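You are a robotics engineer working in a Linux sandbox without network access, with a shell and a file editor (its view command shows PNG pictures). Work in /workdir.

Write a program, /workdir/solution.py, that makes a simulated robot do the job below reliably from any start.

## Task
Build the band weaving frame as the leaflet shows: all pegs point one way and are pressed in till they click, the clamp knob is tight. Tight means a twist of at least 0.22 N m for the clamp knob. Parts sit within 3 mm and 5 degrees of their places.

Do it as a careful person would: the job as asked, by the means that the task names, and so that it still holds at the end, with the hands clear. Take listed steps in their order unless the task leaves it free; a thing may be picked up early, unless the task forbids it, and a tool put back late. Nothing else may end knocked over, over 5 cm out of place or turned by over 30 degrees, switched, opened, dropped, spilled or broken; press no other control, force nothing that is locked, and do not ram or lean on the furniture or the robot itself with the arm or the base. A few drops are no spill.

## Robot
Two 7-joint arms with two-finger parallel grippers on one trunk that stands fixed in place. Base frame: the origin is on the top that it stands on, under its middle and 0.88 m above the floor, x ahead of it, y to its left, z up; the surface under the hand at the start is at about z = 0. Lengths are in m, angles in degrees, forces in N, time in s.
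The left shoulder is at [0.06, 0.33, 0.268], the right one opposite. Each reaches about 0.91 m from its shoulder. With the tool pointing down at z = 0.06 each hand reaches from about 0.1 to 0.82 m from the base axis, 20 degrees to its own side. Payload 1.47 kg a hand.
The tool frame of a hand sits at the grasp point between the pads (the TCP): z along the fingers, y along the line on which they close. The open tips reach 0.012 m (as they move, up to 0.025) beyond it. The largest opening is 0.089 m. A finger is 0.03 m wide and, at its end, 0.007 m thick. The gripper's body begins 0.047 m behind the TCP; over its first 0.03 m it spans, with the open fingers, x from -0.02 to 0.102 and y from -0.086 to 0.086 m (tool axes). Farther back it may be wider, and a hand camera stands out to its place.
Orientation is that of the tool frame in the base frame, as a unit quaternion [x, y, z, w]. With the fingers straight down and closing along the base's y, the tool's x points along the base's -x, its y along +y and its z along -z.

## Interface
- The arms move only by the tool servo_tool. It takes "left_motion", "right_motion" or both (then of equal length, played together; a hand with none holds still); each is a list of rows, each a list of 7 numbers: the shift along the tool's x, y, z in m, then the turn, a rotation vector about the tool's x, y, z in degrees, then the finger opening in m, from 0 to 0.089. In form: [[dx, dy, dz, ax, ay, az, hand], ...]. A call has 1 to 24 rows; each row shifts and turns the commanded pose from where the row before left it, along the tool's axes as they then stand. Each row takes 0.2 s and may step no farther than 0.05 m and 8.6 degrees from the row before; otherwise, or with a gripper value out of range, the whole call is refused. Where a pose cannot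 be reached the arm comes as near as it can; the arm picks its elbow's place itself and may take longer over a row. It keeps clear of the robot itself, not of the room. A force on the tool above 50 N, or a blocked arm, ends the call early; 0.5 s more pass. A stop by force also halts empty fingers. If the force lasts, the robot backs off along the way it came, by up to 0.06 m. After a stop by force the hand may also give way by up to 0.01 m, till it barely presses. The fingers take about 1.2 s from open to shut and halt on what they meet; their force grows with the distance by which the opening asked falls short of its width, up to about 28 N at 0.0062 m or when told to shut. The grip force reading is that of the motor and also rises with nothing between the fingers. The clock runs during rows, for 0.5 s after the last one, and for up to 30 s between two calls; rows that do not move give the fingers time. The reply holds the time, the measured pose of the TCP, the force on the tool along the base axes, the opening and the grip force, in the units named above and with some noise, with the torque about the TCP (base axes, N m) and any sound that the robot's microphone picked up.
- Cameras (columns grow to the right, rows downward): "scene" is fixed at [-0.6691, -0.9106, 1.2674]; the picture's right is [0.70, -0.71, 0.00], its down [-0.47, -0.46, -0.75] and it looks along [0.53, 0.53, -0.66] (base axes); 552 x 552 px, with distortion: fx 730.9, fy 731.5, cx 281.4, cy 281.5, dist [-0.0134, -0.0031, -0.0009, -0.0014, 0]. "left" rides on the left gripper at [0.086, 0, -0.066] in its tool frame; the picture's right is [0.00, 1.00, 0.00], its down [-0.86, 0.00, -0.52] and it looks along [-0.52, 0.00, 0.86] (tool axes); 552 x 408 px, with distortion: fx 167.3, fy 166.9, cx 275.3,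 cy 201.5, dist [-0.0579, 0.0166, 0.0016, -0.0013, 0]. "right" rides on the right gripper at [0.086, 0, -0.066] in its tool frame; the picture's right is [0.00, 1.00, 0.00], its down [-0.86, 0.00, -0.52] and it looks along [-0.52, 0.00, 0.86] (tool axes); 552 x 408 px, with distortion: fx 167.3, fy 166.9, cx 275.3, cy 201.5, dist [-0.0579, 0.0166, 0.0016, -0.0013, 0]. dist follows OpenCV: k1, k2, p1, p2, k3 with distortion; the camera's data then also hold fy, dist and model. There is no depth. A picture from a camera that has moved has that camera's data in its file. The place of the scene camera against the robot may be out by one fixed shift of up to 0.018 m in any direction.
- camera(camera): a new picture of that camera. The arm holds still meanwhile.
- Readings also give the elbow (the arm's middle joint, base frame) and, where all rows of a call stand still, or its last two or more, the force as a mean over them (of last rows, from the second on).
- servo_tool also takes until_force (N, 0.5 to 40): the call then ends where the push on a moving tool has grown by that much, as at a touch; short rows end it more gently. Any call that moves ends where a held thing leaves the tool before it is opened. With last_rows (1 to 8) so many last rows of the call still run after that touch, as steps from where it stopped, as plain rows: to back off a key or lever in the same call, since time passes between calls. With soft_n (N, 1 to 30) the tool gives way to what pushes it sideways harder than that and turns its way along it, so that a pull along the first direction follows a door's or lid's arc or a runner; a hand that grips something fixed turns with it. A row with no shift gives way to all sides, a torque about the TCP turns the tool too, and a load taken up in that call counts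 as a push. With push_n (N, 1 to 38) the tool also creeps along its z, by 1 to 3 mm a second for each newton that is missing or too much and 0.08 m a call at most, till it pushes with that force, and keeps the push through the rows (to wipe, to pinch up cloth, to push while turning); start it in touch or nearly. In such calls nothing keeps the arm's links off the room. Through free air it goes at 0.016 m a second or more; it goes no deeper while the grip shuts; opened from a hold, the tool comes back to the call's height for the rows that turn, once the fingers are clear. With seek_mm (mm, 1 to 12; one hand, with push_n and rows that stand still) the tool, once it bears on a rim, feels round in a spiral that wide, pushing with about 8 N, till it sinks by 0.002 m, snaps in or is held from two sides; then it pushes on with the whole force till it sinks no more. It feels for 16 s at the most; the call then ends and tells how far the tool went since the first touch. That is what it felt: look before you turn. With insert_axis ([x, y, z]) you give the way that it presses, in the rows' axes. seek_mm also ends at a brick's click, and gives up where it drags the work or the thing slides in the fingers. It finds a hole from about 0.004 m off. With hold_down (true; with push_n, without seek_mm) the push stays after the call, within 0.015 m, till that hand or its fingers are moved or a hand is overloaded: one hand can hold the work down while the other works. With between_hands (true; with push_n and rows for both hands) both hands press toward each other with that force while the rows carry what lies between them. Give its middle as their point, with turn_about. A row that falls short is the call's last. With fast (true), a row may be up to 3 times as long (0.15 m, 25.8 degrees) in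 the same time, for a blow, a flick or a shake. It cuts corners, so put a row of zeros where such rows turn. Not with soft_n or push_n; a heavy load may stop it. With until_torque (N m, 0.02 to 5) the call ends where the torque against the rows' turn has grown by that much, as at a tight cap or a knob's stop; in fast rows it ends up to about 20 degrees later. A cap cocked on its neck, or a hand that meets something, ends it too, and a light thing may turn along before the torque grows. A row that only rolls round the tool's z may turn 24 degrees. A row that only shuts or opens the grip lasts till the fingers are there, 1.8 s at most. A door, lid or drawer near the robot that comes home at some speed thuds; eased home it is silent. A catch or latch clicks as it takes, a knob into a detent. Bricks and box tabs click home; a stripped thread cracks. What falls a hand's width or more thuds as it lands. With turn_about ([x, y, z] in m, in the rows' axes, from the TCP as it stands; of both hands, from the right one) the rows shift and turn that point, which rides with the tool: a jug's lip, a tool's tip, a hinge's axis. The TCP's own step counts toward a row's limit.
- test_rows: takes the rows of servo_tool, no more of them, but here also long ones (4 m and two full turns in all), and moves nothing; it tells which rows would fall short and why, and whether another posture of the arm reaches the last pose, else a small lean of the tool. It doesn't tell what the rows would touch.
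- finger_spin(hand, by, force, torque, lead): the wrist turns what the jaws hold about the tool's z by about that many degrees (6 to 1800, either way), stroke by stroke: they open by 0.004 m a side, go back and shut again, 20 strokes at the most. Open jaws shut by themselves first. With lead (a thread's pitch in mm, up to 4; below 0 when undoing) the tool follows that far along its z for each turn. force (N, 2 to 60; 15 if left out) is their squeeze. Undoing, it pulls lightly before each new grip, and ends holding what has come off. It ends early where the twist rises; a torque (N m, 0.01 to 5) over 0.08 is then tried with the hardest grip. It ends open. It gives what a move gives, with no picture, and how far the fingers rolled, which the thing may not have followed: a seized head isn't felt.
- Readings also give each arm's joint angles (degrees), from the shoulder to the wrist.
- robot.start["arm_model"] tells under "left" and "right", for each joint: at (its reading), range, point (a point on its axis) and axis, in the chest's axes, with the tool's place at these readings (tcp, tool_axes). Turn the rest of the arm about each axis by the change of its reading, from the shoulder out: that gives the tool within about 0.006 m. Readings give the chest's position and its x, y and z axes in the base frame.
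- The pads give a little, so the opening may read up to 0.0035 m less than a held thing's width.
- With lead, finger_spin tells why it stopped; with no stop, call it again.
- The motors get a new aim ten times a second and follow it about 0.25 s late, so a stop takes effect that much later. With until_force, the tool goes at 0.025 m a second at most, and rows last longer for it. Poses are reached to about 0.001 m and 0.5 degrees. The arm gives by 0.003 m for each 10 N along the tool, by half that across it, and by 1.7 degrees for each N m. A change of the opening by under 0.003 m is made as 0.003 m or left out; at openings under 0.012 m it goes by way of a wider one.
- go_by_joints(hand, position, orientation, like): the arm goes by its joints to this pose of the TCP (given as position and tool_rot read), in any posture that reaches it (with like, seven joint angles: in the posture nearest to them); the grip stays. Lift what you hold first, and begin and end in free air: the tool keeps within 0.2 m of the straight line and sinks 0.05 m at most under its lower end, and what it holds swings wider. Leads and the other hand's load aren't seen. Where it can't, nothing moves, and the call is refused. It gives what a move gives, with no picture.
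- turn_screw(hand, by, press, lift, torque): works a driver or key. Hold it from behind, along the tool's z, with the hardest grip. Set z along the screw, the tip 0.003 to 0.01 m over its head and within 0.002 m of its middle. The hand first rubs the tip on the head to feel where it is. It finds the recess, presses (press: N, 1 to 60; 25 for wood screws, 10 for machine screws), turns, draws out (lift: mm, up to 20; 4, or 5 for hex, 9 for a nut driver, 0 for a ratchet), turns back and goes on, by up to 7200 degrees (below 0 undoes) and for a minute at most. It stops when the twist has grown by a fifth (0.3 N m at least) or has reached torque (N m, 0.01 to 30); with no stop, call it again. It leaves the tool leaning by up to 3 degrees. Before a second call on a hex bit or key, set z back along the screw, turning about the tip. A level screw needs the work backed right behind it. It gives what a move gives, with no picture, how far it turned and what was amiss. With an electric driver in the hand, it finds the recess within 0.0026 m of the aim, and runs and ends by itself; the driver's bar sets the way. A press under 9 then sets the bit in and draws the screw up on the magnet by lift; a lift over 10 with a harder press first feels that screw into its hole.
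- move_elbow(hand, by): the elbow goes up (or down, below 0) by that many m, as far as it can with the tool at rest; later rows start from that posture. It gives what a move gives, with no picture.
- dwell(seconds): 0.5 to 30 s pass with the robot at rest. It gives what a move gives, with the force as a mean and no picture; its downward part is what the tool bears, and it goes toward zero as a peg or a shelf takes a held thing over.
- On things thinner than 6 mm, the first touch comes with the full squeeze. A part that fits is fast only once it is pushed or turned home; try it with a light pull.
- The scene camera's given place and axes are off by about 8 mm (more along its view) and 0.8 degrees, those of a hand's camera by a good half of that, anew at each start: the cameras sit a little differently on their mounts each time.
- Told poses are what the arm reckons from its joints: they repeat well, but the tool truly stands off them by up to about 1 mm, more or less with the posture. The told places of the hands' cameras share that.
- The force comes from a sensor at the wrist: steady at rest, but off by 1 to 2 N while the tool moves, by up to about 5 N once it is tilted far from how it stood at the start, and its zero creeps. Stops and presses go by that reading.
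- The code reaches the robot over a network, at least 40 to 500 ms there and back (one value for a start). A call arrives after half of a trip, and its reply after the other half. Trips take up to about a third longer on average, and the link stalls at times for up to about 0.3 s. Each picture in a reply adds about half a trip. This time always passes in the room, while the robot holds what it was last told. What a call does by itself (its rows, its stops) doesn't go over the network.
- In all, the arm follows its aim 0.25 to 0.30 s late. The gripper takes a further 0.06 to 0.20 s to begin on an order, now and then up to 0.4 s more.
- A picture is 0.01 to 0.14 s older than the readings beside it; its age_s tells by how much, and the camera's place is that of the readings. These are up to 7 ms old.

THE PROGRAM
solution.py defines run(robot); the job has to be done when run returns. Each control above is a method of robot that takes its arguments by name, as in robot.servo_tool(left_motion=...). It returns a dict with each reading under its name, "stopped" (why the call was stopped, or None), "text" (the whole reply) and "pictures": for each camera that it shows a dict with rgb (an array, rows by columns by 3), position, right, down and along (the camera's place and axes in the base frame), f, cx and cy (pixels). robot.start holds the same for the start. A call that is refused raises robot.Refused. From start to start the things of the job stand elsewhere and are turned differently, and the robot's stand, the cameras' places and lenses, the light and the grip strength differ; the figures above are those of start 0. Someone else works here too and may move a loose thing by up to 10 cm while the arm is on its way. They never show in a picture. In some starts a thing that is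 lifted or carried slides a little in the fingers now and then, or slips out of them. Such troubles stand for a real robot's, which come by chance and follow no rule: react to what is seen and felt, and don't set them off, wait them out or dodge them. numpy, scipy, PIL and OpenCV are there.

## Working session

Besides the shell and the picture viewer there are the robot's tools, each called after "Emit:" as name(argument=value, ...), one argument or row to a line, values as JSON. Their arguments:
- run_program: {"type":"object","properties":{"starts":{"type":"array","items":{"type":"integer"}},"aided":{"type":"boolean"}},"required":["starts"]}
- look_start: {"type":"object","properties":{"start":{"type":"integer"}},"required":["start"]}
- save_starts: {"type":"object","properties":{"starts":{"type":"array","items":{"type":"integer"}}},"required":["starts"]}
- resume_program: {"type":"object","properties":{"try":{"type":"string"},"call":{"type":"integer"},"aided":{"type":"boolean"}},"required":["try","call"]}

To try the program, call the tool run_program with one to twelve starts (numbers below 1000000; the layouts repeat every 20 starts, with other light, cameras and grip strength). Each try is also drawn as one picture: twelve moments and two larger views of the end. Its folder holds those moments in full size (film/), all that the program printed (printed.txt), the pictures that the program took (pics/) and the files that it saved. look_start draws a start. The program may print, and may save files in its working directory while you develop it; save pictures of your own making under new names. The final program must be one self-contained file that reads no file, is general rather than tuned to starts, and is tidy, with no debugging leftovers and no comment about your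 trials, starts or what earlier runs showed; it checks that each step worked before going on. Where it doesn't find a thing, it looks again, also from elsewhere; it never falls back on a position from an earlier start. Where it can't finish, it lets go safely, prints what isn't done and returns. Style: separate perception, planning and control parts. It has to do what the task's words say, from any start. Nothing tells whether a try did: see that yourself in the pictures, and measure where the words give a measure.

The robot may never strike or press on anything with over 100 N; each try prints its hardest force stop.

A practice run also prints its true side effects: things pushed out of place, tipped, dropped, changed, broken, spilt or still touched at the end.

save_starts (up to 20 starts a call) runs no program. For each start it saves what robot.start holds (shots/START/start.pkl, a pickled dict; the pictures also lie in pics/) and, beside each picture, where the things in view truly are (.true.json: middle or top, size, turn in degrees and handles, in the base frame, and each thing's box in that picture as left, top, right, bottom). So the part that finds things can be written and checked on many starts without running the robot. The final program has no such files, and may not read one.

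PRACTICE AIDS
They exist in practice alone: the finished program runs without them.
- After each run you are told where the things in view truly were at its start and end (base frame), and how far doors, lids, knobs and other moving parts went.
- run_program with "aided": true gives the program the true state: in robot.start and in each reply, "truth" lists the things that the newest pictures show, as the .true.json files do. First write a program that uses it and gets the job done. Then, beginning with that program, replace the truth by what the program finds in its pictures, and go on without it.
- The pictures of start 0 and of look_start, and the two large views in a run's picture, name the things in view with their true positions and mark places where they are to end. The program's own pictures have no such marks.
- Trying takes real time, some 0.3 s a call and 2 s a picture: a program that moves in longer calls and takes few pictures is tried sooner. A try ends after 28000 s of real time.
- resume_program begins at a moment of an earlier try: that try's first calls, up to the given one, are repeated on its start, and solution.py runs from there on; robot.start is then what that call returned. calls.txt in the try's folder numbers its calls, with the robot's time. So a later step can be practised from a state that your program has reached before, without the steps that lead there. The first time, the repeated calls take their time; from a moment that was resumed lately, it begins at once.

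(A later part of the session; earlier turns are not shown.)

View /workdir/tmp/m.png

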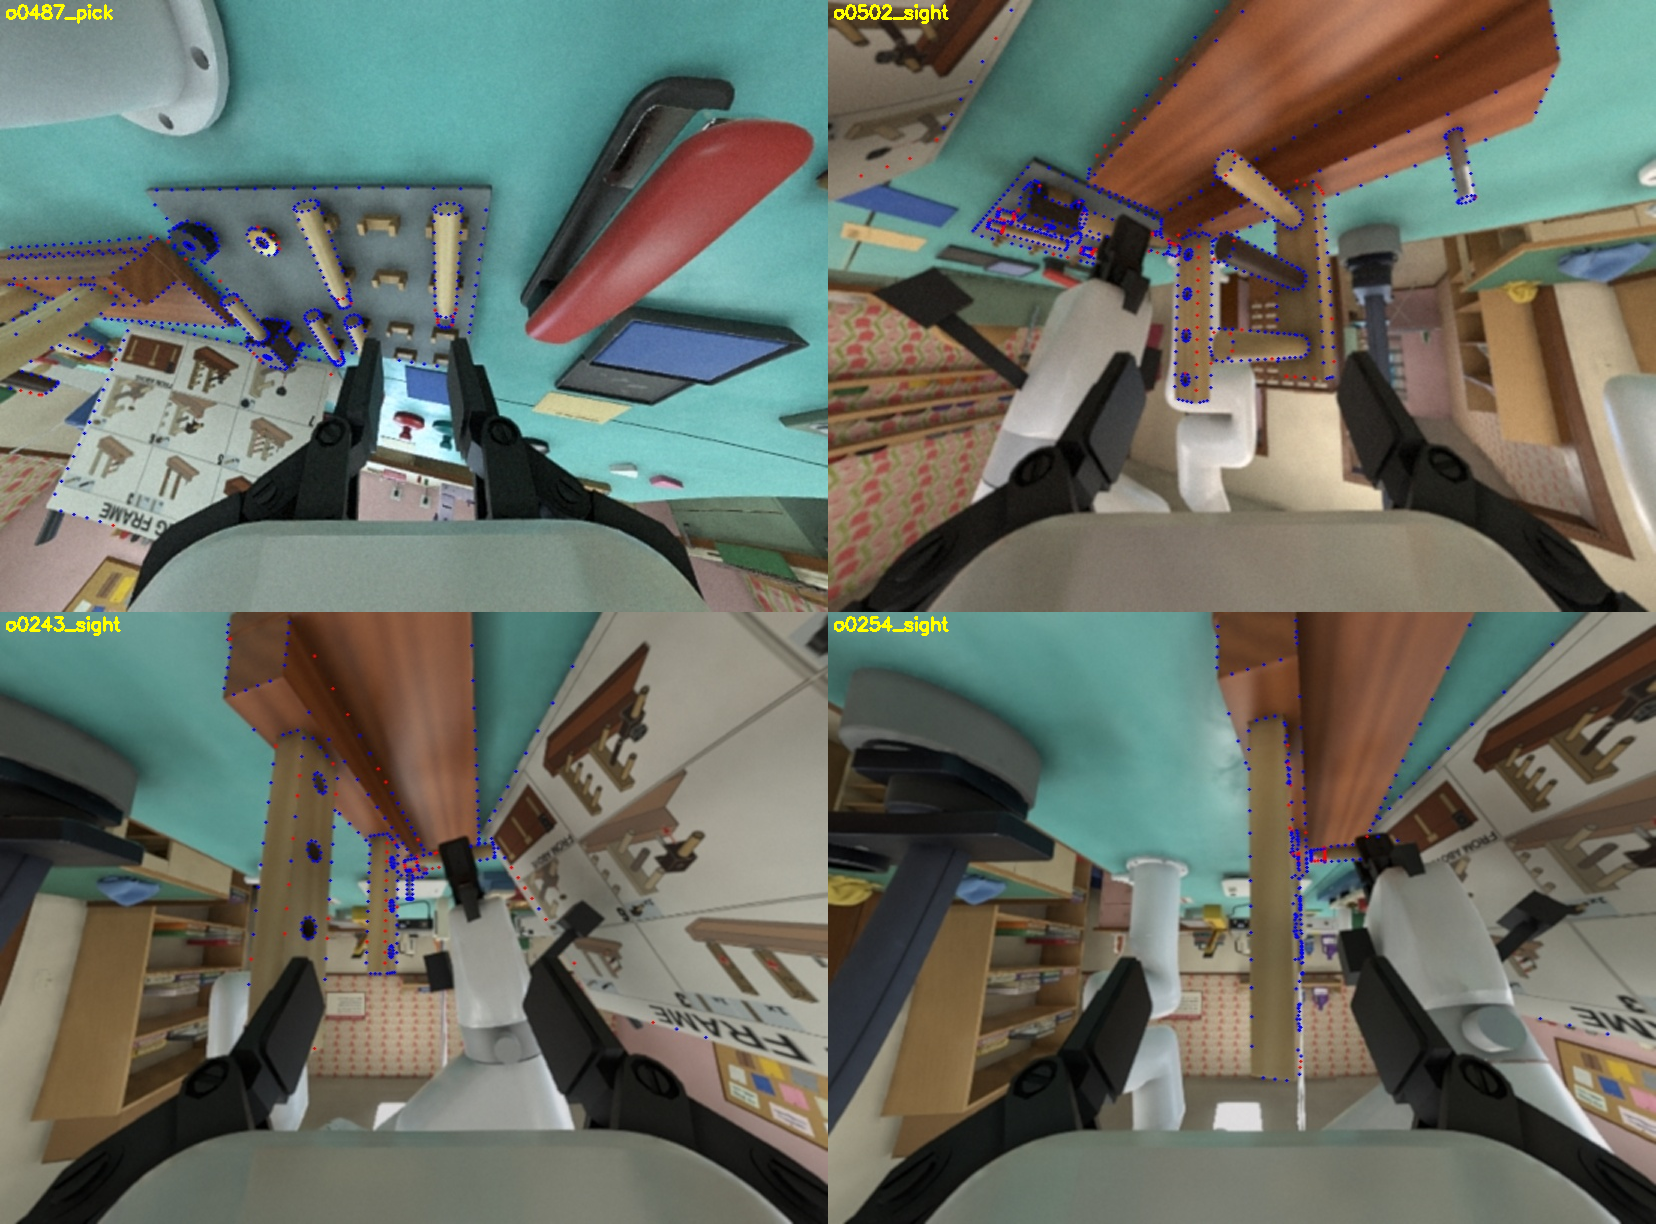

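```bash
cd /workdir && wc -l src/* && cat dev.sh build.sh
```

```text
    23 src/00_head.py
   115 src/10_geometry.py
   226 src/20_parts.py
   159 src/30_body.py
   456 src/40_perception.py
   331 src/50_planning.py
   318 src/55_handling.py
   176 src/60_control.py
   199 src/65_scout.py
   275 src/68_fitter.py
   115 src/70_job.py
  2393 total
#!/bin/bash
# usage: dev.sh [python lines appended]
cd /workdir; cat src/[0-9]*.py > sol.py; cat sol.py tmp/dev.py > solution.py; for l in "$@"; do echo "$l" >> solution.py; done; python3 -c "import solution" && python3 -m pyflakes sol.py 2>/dev/null
#!/bin/bash
cd /workdir; cat src/[0-9]*.py > sol.py; cp sol.py solution.py
```

```bash
cd /workdir && cat src/00_head.py src/10_geometry.py src/20_parts.py src/30_body.py
```

```text
"""Builds the band weaving frame in the leaflet's order.

Sections: geometry, the parts, the robot's body, perception, planning, control, the job.
Poses are 4 x 4 matrices in the robot's base frame, lengths in m, angles in degrees.
"""
from contextlib import contextmanager, suppress
from dataclasses import dataclass, field, replace
from functools import partial
from itertools import islice, product

import cv2
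import numpy as np
from scipy import ndimage
from scipy.sparse.csgraph import dijkstra
from scipy.spatial.transform import Rotation


class Trouble(Exception):
    """A step did not work out; the text says what was seen or felt."""


class NoWay(Trouble):
    """An arm finds no way to a posture, and stands in free air."""


# ======================================================================================
# Geometry
# ======================================================================================

UP = np.array([0.0, 0.0, 1.0])


def shift(*offset):
    pose = np.eye(4)
    pose[:3, 3] = np.ravel(offset)
    return pose


def spin(rotation_vector):
    """The pose that turns by a rotation vector given in radians."""
    pose = np.eye(4)
    pose[:3, :3] = cv2.Rodrigues(np.array(rotation_vector, float))[0]
    return pose


def turn(axis, degrees):
    return spin(np.radians(degrees) * np.eye(3)['xyz'.index(axis)])


def flat(x, y, z, yaw):
    return shift(x, y, z) @ turn('z', yaw)


def aim(heading, lean=0.0):
    """A hand that points down, its camera toward heading, its wrist leaning that way."""
    return turn('z', heading) @ turn('y', lean) @ turn('x', 180)


def inverse(pose):
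    back = np.eye(4)
    back[:3, :3] = pose[:3, :3].T
    back[:3, 3] = -pose[:3, :3].T @ pose[:3, 3]
    return back


def apply(pose, points):
    return np.asarray(points, float) @ pose[:3, :3].T + pose[:3, 3]


def place_of(pose):
    return pose[:3, 3].copy()


def placed(pose, point):
    """The same orientation at another place."""
    return shift(point - pose[:3, 3]) @ pose


def heading_of(vector):
    return float(np.degrees(np.arctan2(vector[1], vector[0])))


def yaw_of(pose):
    return heading_of(pose[:3, 0])


def wrap(degrees):
    return (degrees + 180.0) % 360.0 - 180.0


def unit(vectors):
    return vectors / (np.linalg.norm(vectors, axis=-1, keepdims=True) + 1e-12)


def turn_between(a, b):
    """The rotation vector in radians, along a's axes, that takes pose a to pose b."""
    return Rotation.from_matrix(a[:3, :3].T @ b[:3, :3]).as_rotvec()


def angle_between(a, b):
    return float(np.degrees(np.linalg.norm(turn_between(a, b))))


def gap_between(a, b):
    return float(np.linalg.norm(a[:3, 3] - b[:3, 3]))


def blend(a, b, share):
    return placed(a @ spin(turn_between(a, b) * share), a[:3, 3] + (b[:3, 3] - a[:3, 3]) * share)


def grid(*axes):
    return np.array(list(product(*axes)), float)


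def spaced(low, high, step):
    return np.linspace(low, high, max(2, int(np.ceil((high - low) / step)) + 1))


def box_distance(points, low, high):
    """Signed distance of points from an upright box."""
    out = np.maximum(low - points, points - high)
    return np.linalg.norm(np.maximum(out, 0), axis=-1) + np.minimum(out.max(-1), 0)


def box_passage(points, rays, low, high):
    """Where each ray enters and leaves an upright box, in lengths of the ray."""
    rays = np.where(abs(rays) < 1e-9, 1e-9, rays)
    a, b = (low - points) / rays, (high - points) / rays
    return np.minimum(a, b).max(-1), np.maximum(a, b).min(-1)


def ball_passage(points, rays, radius):
    """The same for a ball about the origin; a ray that misses enters and leaves at once."""
    square = (rays * rays).sum(-1) + 1e-15
    nearest = -(points * rays).sum(-1) / square
    half = np.sqrt(np.maximum(nearest ** 2 - ((points * points).sum(-1) - radius ** 2) / square, 0))
    return nearest - half, nearest + half


# ======================================================================================
# The parts. Each has its axes as in the built frame: x along the rail from the stud to
# the tall post, y from the pegs' heads to the posts, z up.
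# ======================================================================================

RAIL_Y, RAIL_TOP, PLATE_TOP = 0.042, 0.0615, 0.0215
STUD_X, STUD_TOP = -0.125, 0.106
MORTISE_X = {'short post': -0.02, 'tall post': 0.115}
MORTISE_DEPTH = 0.032
POST_LENGTH = {'short post': 0.18, 'tall post': 0.215}
HOLES = {'short post': (0.058, 0.108, 0.158), 'tall post': (0.055, 0.101, 0.147, 0.193)}
POST_FACE = 0.01
PEG_END, TENON = 0.047, 0.014
BLOCK_HEIGHT, WASHER_HEIGHT, KNOB_HEIGHT = 0.024, 0.003, 0.02
THREAD, PITCH = 0.0065, 0.0011
TRAY_TOP = 0.008
CRADLES = [(-0.116 + 0.046 * k, y, 0.0245) for y, count in ((0.06, 4), (-0.06, 3))
           for k in range(count)]
CHEEKS = (-0.03, 0.02)
BLOCK_REST, WASHER_STAND, KNOB_REST = (0.0944, 0.0755, 0.026), (0.0345, -0.0695, 0.017), (0.1045, -0.0695, TRAY_TOP)
SQUARE = ((-1, -1), (1, -1), (1, 1), (-1, 1))


def line(a, b, step=0.008):
    """Points along a straight edge, each with the edge's direction."""
    a, b = np.array(a, float), np.array(b, float)
    count = int(np.clip(np.linalg.norm(b - a) / step, 3, 16))
    share = (np.arange(count)[:, None] + 1) / (count + 1)
    return np.hstack([a + share * (b - a), np.tile(unit(b - a), (count, 1))])


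def outline(corners):
    return np.vstack([line(a, b) for a, b in zip(corners, corners[1:] + corners[:1])])


def ring(centre, axis, radius, count=12):
    first = unit(np.cross(axis, (0.3, 0.5, 0.8)))
    second = np.cross(axis, first)
    angle = np.arange(count)[:, None] * 2 * np.pi / count
    return np.hstack([centre + radius * (np.cos(angle) * first + np.sin(angle) * second),
                      np.cos(angle) * second - np.sin(angle) * first])


def prism(profile, half_length):
    """The edges of a (y, z) profile drawn out along x."""
    ends = [outline([(x, y, z) for y, z in profile]) for x in (-half_length, half_length)]
    return np.vstack(ends + [line((-half_length, y, z), (half_length, y, z)) for y, z in profile])


def slab(half_length, y0, y1, z0, z1):
    return prism([(y0, z0), (y1, z0), (y1, z1), (y0, z1)], half_length)


class Shape:
    """A part's solid boxes (low, high) and rods (start, end, radius), and how it looks.

    The skin lists colours, each with points inside the part that show it; the rests are
    the turns in which the part can lie.
    """

    def __init__(self, name, skin, boxes=(), rods=(), edges=(), holes=(), rests=(np.eye(4),)):
        self.name, self.skin, self.rests = name, skin, rests
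        self.boxes = [np.array(box, float) for box in boxes]
        self.rods = [(np.array(a, float), np.array(b, float), radius) for a, b, radius in rods]
        rims = [ring(np.array(centre), axis, radius, 10) for centre, axis, radius in holes]
        rims += [ring(end, unit(b - a), radius) for a, b, radius in self.rods for end in (a, b)]
        self.edges = np.vstack([*edges, *rims])
        self.solids = list(self.boxes)
        for a, b, radius in self.rods:
            girth = radius * (1 - abs(unit(b - a)))
            self.solids.append(np.array([np.minimum(a, b) - girth, np.maximum(a, b) + girth]))
        self.low, self.high = np.min(self.solids, (0, 1)), np.max(self.solids, (0, 1))
        self.middle, self.size = (self.low + self.high) / 2, np.linalg.norm(self.high - self.low)
        self.large = self.size > 0.25
        self.inner = np.vstack([points for _, points in skin])
        self.corners = np.vstack([grid(*solid.T) for solid in self.solids])
        balls = []
        for low, high in self.solids:
            radius = float(np.clip(min(high - low) / 2, 0.003, 0.011))
            centres = grid(*(spaced(lo + radius, hi - radius, 0.02) if hi - lo > 2.1 * radius
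                             else [(lo + hi) / 2] for lo, hi in zip(low, high)))
            balls.append(np.c_[centres, np.full(len(centres), radius)])
        self.balls = np.vstack(balls)

    def lying(self, rest, x, y, yaw, floor=0.0):
        """The pose in that rest with the middle over (x, y) and the lowest point on the floor."""
        pose = flat(x, y, 0, yaw) @ rest @ shift(-self.middle)
        return shift(0, 0, floor - apply(pose, self.corners)[:, 2].min()) @ pose

    def distance(self, points):
        return np.min([box_distance(points, *solid) for solid in self.solids], 0)

    def edges_from(self, eye):
        """The sharp edges, and the rods' sides as they show to an eye."""
        sides = []
        for a, b, radius in self.rods:
            axis = unit(b - a)
            toward = eye - a - axis * ((eye - a) @ axis)
            near = radius / max(np.linalg.norm(toward), 1e-9)
            if near < 0.9 and np.linalg.norm(b - a) > 0.005:
                for side in (-1, 1):
                    out = near * unit(toward) + side * np.sqrt(1 - near ** 2) * np.cross(axis, unit(toward))
                    sides.append(line(a + radius * out, b + radius * out))
        return np.vstack([self.edges, *sides])

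    def hides(self, points, eye, margin):
        """Which points the part, grown by the margin, hides from an eye."""
        rays = eye - points
        hidden = np.zeros(len(points), bool)
        for index, (low, high) in enumerate(self.solids):
            enter, leave = box_passage(points, rays, low - margin, high + margin)
            if index >= len(self.boxes):
                a, b, radius = self.rods[index - len(self.boxes)]
                across = 1 - abs(unit(b - a))
                first, last = ball_passage((points - a) * across, rays * across, radius + margin)
                enter, leave = np.maximum(enter, first), np.minimum(leave, last)
            hidden |= np.maximum(enter, 0) < np.minimum(leave, 1)
        return hidden


def post_shape(name):
    length = POST_LENGTH[name]
    return Shape(name, [('pale wood', grid((-.012, .012), [0], spaced(.006, length - .006, .02)))],
                 boxes=[((-.018, -POST_FACE, 0), (.018, POST_FACE, length))],
                 edges=[slab(.018, -POST_FACE, POST_FACE, 0, length)],
                 holes=[((0, -POST_FACE, z), (0, 1, 0), .0062) for z in HOLES[name]],
                 rests=[turn('x', -90) @ turn('z', roll) for roll in (0, 90, 180, 270)])


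def peg_shape(name, colour):
    shoulder = (0, PEG_END - TENON, 0)
    return Shape(name, [(colour, grid((-.003, .003), spaced(-.043, .043, .013), [0]))],
                 rods=[((0, -PEG_END, 0), shoulder, .008), (shoulder, (0, PEG_END, 0), .006)])


BASE = Shape(
    'base',
    [('red wood', np.vstack([grid(spaced(-.15, .15, .05), (-.055, -.02), [.012]),
                             grid((-.15, -.09, -.06, .02, .07, .15), (.032, .052), [.052])]))],
    boxes=[((-.16, -.065, 0), (.16, .065, PLATE_TOP)), ((-.16, .023, 0), (.16, .061, RAIL_TOP))],
    rods=[((STUD_X, RAIL_Y, RAIL_TOP), (STUD_X, RAIL_Y, STUD_TOP), .004)],
    edges=[prism([(-.065, 0), (.065, 0), (.065, PLATE_TOP), (.061, PLATE_TOP), (.061, RAIL_TOP),
                  (.023, RAIL_TOP), (.023, PLATE_TOP), (-.065, PLATE_TOP)], .16)]
    + [outline([(x + dx * .0184, RAIL_Y + dy * .0103, RAIL_TOP) for dx, dy in SQUARE])
       for x in MORTISE_X.values()])
POSTS = {name: post_shape(name) for name in POST_LENGTH}
PEGS = WARP_PEG, DARK_PEG = peg_shape('warp peg', 'pale wood'), peg_shape('dark peg', 'dark wood')
BLOCK = Shape(
    'tension block',
    [('dark wood', grid((-.012, 0, .012), (-.02, -.01, .01, .02), [.012])),
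     ('pale wood', grid((-.003, .003), spaced(-.085, -.04, .015), [.012]))],
    boxes=[((-.018, -.0265, 0), (.018, .0265, BLOCK_HEIGHT)),
           ((-.018, -.0265, -.014), (.018, -.02, 0)), ((-.018, .02, -.014), (.018, .0265, 0))],
    rods=[((0, -.0895, .012), (0, -.0265, .012), .008)],
    edges=[prism([(-.0265, -.014), (-.02, -.014), (-.02, 0), (.02, 0), (.02, -.014), (.0265, -.014),
                  (.0265, BLOCK_HEIGHT), (-.0265, BLOCK_HEIGHT)], .018)],
    holes=[((0, 0, z), UP, .0045) for z in (0, BLOCK_HEIGHT)],
    rests=[turn('y', roll) for roll in (0, 90, 180, 270)])
WASHER = Shape('washer', [('brass', ring(UP * .002, UP, .0085)[:, :3])],
               rods=[((0, 0, 0), (0, 0, WASHER_HEIGHT), .0128)], holes=[((0, 0, WASHER_HEIGHT), UP, .0045)])
KNOB = Shape('clamp knob', [('black', ring(UP * .014, UP, .0115)[:, :3])],
             rods=[((0, 0, .007), (0, 0, KNOB_HEIGHT), .0165), ((0, 0, 0), (0, 0, .007), .01)],
             holes=[((0, 0, z), UP, .004) for z in (0, KNOB_HEIGHT)],
             rests=[np.eye(4), turn('x', 180)])
TRAY = Shape(
    'tray',
    [('grey', np.vstack([grid(spaced(-.1, .13, .046), (-.103, 0), [.006]),
                         grid((-.134, -.093, -.047, .055, .132), (-.08, -.04, .04, .1), [.006])])),
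     ('pale wood', np.array([(x, y + dy, .018) for x, y, _ in CRADLES for dy in CHEEKS]))],
    boxes=[((-.139, -.11, 0), (.139, .11, TRAY_TOP)),
           (np.add(BLOCK_REST, (-.022, -.012, -.018)), np.add(BLOCK_REST, (.022, .012, 0))),
           (np.add(WASHER_STAND, (-.007, -.007, -.009)), np.add(WASHER_STAND, (.007, .007, 0)))]
    + [((x - .013, y + dy - .003, TRAY_TOP), (x + .013, y + dy + .003, .023))
       for x, y, _ in CRADLES for dy in CHEEKS],
    edges=[outline([(x * .139, y * .11, TRAY_TOP) for x, y in SQUARE])])

# The leaflet's card leans back; its z runs up the card.
LEAFLET = Shape('leaflet', [('paper', np.vstack([grid(spaced(-.2, .2, .04), [0], [.007]),
                                                  grid((-.205, .205), [0], spaced(.02, .17, .03))]))],
                boxes=[((-.21, 0, 0), (.21, .001, .306))], rests=[turn('x', -30)],
                edges=[outline([(-.21, 0, 0), (.21, 0, 0), (.21, 0, .306), (-.21, 0, .306)])])

# Where each part belongs, from the base or, for a peg, from its post.
POST_SEAT = {name: shift(x, RAIL_Y, RAIL_TOP - MORTISE_DEPTH) for name, x in MORTISE_X.items()}
BLOCK_SEAT = shift(STUD_X, RAIL_Y, RAIL_TOP)
WASHER_SEAT = BLOCK_SEAT @ shift(0, 0, BLOCK_HEIGHT)
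KNOB_SEAT = WASHER_SEAT @ shift(0, 0, WASHER_HEIGHT)


def peg_seat(height):
    return shift(0, TENON - POST_FACE - PEG_END, height)


@dataclass(eq=False)
class Thing:
    """A thing in the room; one that rides on a carrier has its pose from that."""
    shape: Shape
    offset: np.ndarray
    carrier: object = None

    @property
    def pose(self):
        return self.offset if self.carrier is None else self.carrier.pose @ self.offset

    def put(self, pose, carrier=None):
        self.carrier = carrier
        self.offset = pose if carrier is None else inverse(carrier.pose) @ pose

    @contextmanager
    def supposed_at(self, pose):
        was = self.offset, self.carrier
        self.put(pose)
        try:
            yield
        finally:
            self.offset, self.carrier = was

    @property
    def middle(self):
        return apply(self.pose, self.shape.middle)

    def rides_on(self, other):
        """Whether it is the other, or moves with it."""
        return self is other or isinstance(self.carrier, Thing) and self.carrier.rides_on(other)


# ======================================================================================
# The robot's body: kinematics, and balls (x, y, z, radius) that enclose it
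# ======================================================================================

HANDS = ('left', 'right')
WIDEST = 0.089

# A hand camera's place on its tool, and a line of sight that passes well clear of the fingers.
CAMERA_PLACE, CAMERA_SIGHT = np.array([0.086, 0, -0.066]), unit(np.array([-0.2, 0, 1.0]))

FOLDED = (0, 0, 0, 180, 0, 0, 0)
JOINT_MARGIN = np.array([8, 6, 8, 4, 6, 6, 6], float)

# Link number, then the ball about the right shoulder in the folded posture.
LINK_BALLS = np.array([
    (0, 0, 0, -.255, .064), (0, 0, 0, -.21, .052), (0, 0, 0, -.17, .052), (0, 0, 0, -.13, .052),
    (1, 0, 0, -.07, .055), (1, 0, 0, 0, .06), (1, 0, .04, 0, .056),
    (2, 0, .08, 0, .054), (2, 0, .075, .05, .052), (2, 0, .075, .1, .048), (2, 0, .02, .11, .054),
    (2, 0, 0, .16, .052),
    (3, 0, 0, .21, .05), (3, .025, 0, .255, .05), (3, .052, 0, .293, .054),
    (4, .052, -.06, .293, .052), (4, .1, -.06, .26, .05), (4, .12, -.025, .215, .05),
    (4, .13, 0, .15, .048),
    (5, .13, 0, .1, .046), (5, .13, -.03, .05, .044), (5, .13, -.055, 0, .042),
    (5, .13, -.06, -.055, .044),
    (6, .13, 0, -.05, .048), (6, .168, 0, -.05, .045), (6, .206, 0, -.04, .044),
    (6, .206, 0, -.075, .042), (6, .206, 0, -.105, .041),
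    (7, .206, 0, -.135, .041)])

# The stand between the arms.
STAND_BALLS = np.array(
    [(0, 0, .02, .062), (0.01, 0, .07, .05), (.05, 0, .09, .035)]
    + [(-.17 * s, 0, .11 + .61 * s, .04) for s in np.linspace(0, 1, 15)]
    + [(-.15, y, z, .12) for y in (-.05, .05) for z in (.78, .9)])

HOUSING_BALLS = np.vstack([
    np.c_[grid((-.015, 0, .015), spaced(-.04, .04, .016), (-.058, -.076)), np.full(36, .013)],
    np.c_[grid((-.015, .015), (-.03, 0, .03), (-.1, -.125)), np.full(12, .023)],
    [(-.044, y, z, .016) for y in (-.007, .007) for z in (-.09, -.108)],
    [(x, y, z, .012) for x, z in ((.097, -.074), (.102, -.084), (.082, -.084), (.086, -.092))
     for y in (-.006, .006)],
    [(.068, 0, -.101, .009), (.052, 0, -.112, .009), (0, .047, -.165, .012),
     (0, -.047, -.165, .012)]])


def finger_reach(width):
    """How far the finger tips lie beyond the TCP at this opening."""
    return 0.055 * np.sqrt(1 - (width / 0.11 - 0.164) ** 2) - 0.030


def finger_balls(width):
    tip, pad = finger_reach(width), width / 2
    elbow = np.array([0.048 + 0.36 * width, -0.039 - 3.4 * width ** 2])
    root = np.array([pad + 0.018, tip - 0.05])
    one = [(x, pad + .0035, tip - z, .0037) for x in (-.011, -.004, .004, .011)
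           for z in (.0037, .011)]
    one += [(x, pad + .0065, tip - z, .007) for x in (-.008, .008) for z in (.02, .03, .04)]
    one += [(x, *root, .011) for x in (-.006, .006)]
    one += [(0, *(root + (elbow - root) * share), .009) for share in (0.5, 1.0)]
    one += [(0, (elbow[0] + .045) / 2, (elbow[1] - .085) / 2, .01)]
    return np.vstack([one, np.array(one) * (1, -1, 1, 1)])


def gripper_boxes(width):
    """Boxes in the tool's frame that cover the gripper as its camera sees it."""
    tip, pad = finger_reach(width), width / 2
    one = np.array([((-.016, pad - .0005, tip - .025), (.016, pad + .011, tip + .001)),
                    ((-.016, pad - .0005, tip - .062), (.016, pad + .02, tip - .025)),
                    ((-.017, pad + .003, -.08), (.017, .06 + .36 * width, tip - .04))])
    return [((-.03, -.058, -.15), (.031, .058, -.046)), *one, *np.sort(one * (1, -1, 1), 1)]


class Chain:
    """One arm's kinematics, from the model that the robot tells; joints in degrees."""

    def __init__(self, start, hand):
        model = start['arm_model'][hand]
        chest = np.array(start['chest axes']).T
        self.hand = hand
        self.low, self.high = np.array(model['range'], float).T
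        self.zero = np.array(model['at'], float)
        self.points = np.array(model['point']) @ chest.T + start['chest position']
        self.axes = unit(np.array(model['axis']) @ chest.T)
        self.tool = shift(chest @ model['tcp'] + start['chest position'])
        self.tool[:3, :3] = Rotation.from_matrix(chest @ np.array(model['tool_axes']).T).as_matrix()
        self.shoulder = self.points[0]
        self.sense = np.sign(self.axes[0, 2])
        self.links = LINK_BALLS[:, 0].astype(int)
        at_zero = np.linalg.inv(self.frames(FOLDED)[0])[self.links]
        centres = LINK_BALLS[:, 1:4] * (1, self.sense, 1) + self.shoulder
        self.centres = np.einsum('nij,nj->ni', at_zero[:, :3, :3], centres) + at_zero[:, :3, 3]
        self.radii = LINK_BALLS[:, 4]

    def frames(self, joints):
        """How each link (0 is the foot) has moved from the told posture."""
        angles = np.radians(np.atleast_2d(joints) - self.zero)[..., None, None]
        cross = np.cross(np.eye(3), self.axes[:, None])
        steps = np.tile(np.eye(4), angles.shape[:2] + (1, 1))
        steps[..., :3, :3] += np.sin(angles) * cross + (1 - np.cos(angles)) * (cross @ cross)
        steps[..., :3, 3] = self.points - np.einsum('njab,jb->nja', steps[..., :3, :3], self.points)
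        frames = [np.broadcast_to(np.eye(4), steps[:, 0].shape)]
        for joint in range(7):
            frames.append(frames[-1] @ steps[:, joint])
        return np.stack(frames, 1)

    def pose(self, joints):
        return self.frames(joints)[0, 7] @ self.tool

    def body(self, joints):
        """The middles of the link balls and the tool's pose, for each posture."""
        frames = self.frames(joints)
        own = frames[:, self.links]
        centres = np.einsum('nkij,kj->nki', own[..., :3, :3], self.centres) + own[..., :3, 3]
        return centres, frames[:, 7] @ self.tool

    def solve(self, poses, joints, settle=True):
        """Joints for each pose from its seed, and whether they reach it.

        With settle, the elbow also drifts up over the line from the shoulder to the wrist.
        """
        joints = np.array(joints, float)
        low, high = self.low + JOINT_MARGIN, self.high - JOINT_MARGIN
        error = np.ones(len(joints))
        busy = np.arange(len(joints))
        for step in range(45):
            q, goal = joints[busy], poses[busy]
            frames = self.frames(q)
            tool = frames[:, 7] @ self.tool
            axes = np.einsum('njab,jb->nja', frames[:, :7, :3, :3], self.axes)
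            points = np.einsum('njab,jb->nja', frames[:, :7, :3, :3], self.points) + frames[:, :7, :3, 3]
            twist = Rotation.from_matrix(goal[:, :3, :3] @ tool[:, :3, :3].transpose(0, 2, 1)).as_rotvec()
            miss = np.hstack([goal[:, :3, 3] - tool[:, :3, 3], 0.3 * twist])
            error[busy] = abs(miss).max(1)
            jacobian = np.concatenate([np.cross(axes, tool[:, None, :3, 3] - points), 0.3 * axes], 2)
            drift = np.zeros_like(q)
            if settle and step < 20:
                drift[:, 2] = -0.3 * np.radians(q[:, 2])
            for _ in range(2):
                rest = miss - np.einsum('nja,nj->na', jacobian, drift)
                normal = jacobian.transpose(0, 2, 1) @ jacobian + 3e-4 * np.eye(6)
                move = drift + (jacobian @ np.linalg.solve(normal, rest[..., None]))[..., 0]
                free = ~(((q <= low) & (move < 0)) | ((q >= high) & (move > 0)))
                jacobian, drift = jacobian * free[..., None], drift * free
            move /= np.maximum(1, abs(move).max(1, keepdims=True) / 0.4)
            joints[busy] = np.clip(q + np.degrees(move), low, high)
            if not settle or step >= 20:
                busy = busy[error[busy] > 1e-4]
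            if not len(busy):
                break
        return joints, error < 5e-4

    def seeds(self, pose):
        """Postures to start from: the elbow up, the wrist bent either way."""
        wrist = apply(pose, (0, 0, -0.247)) - self.shoulder
        first = self.sense * heading_of(wrist)
        return [(first, -10, 0, 125, fifth, sixth, last)
                for fifth, sixth in ((0, 65), (70, 70), (-70, 70), (150, -50), (-150, -50))
                for last in (-110, 0, 110)]
```

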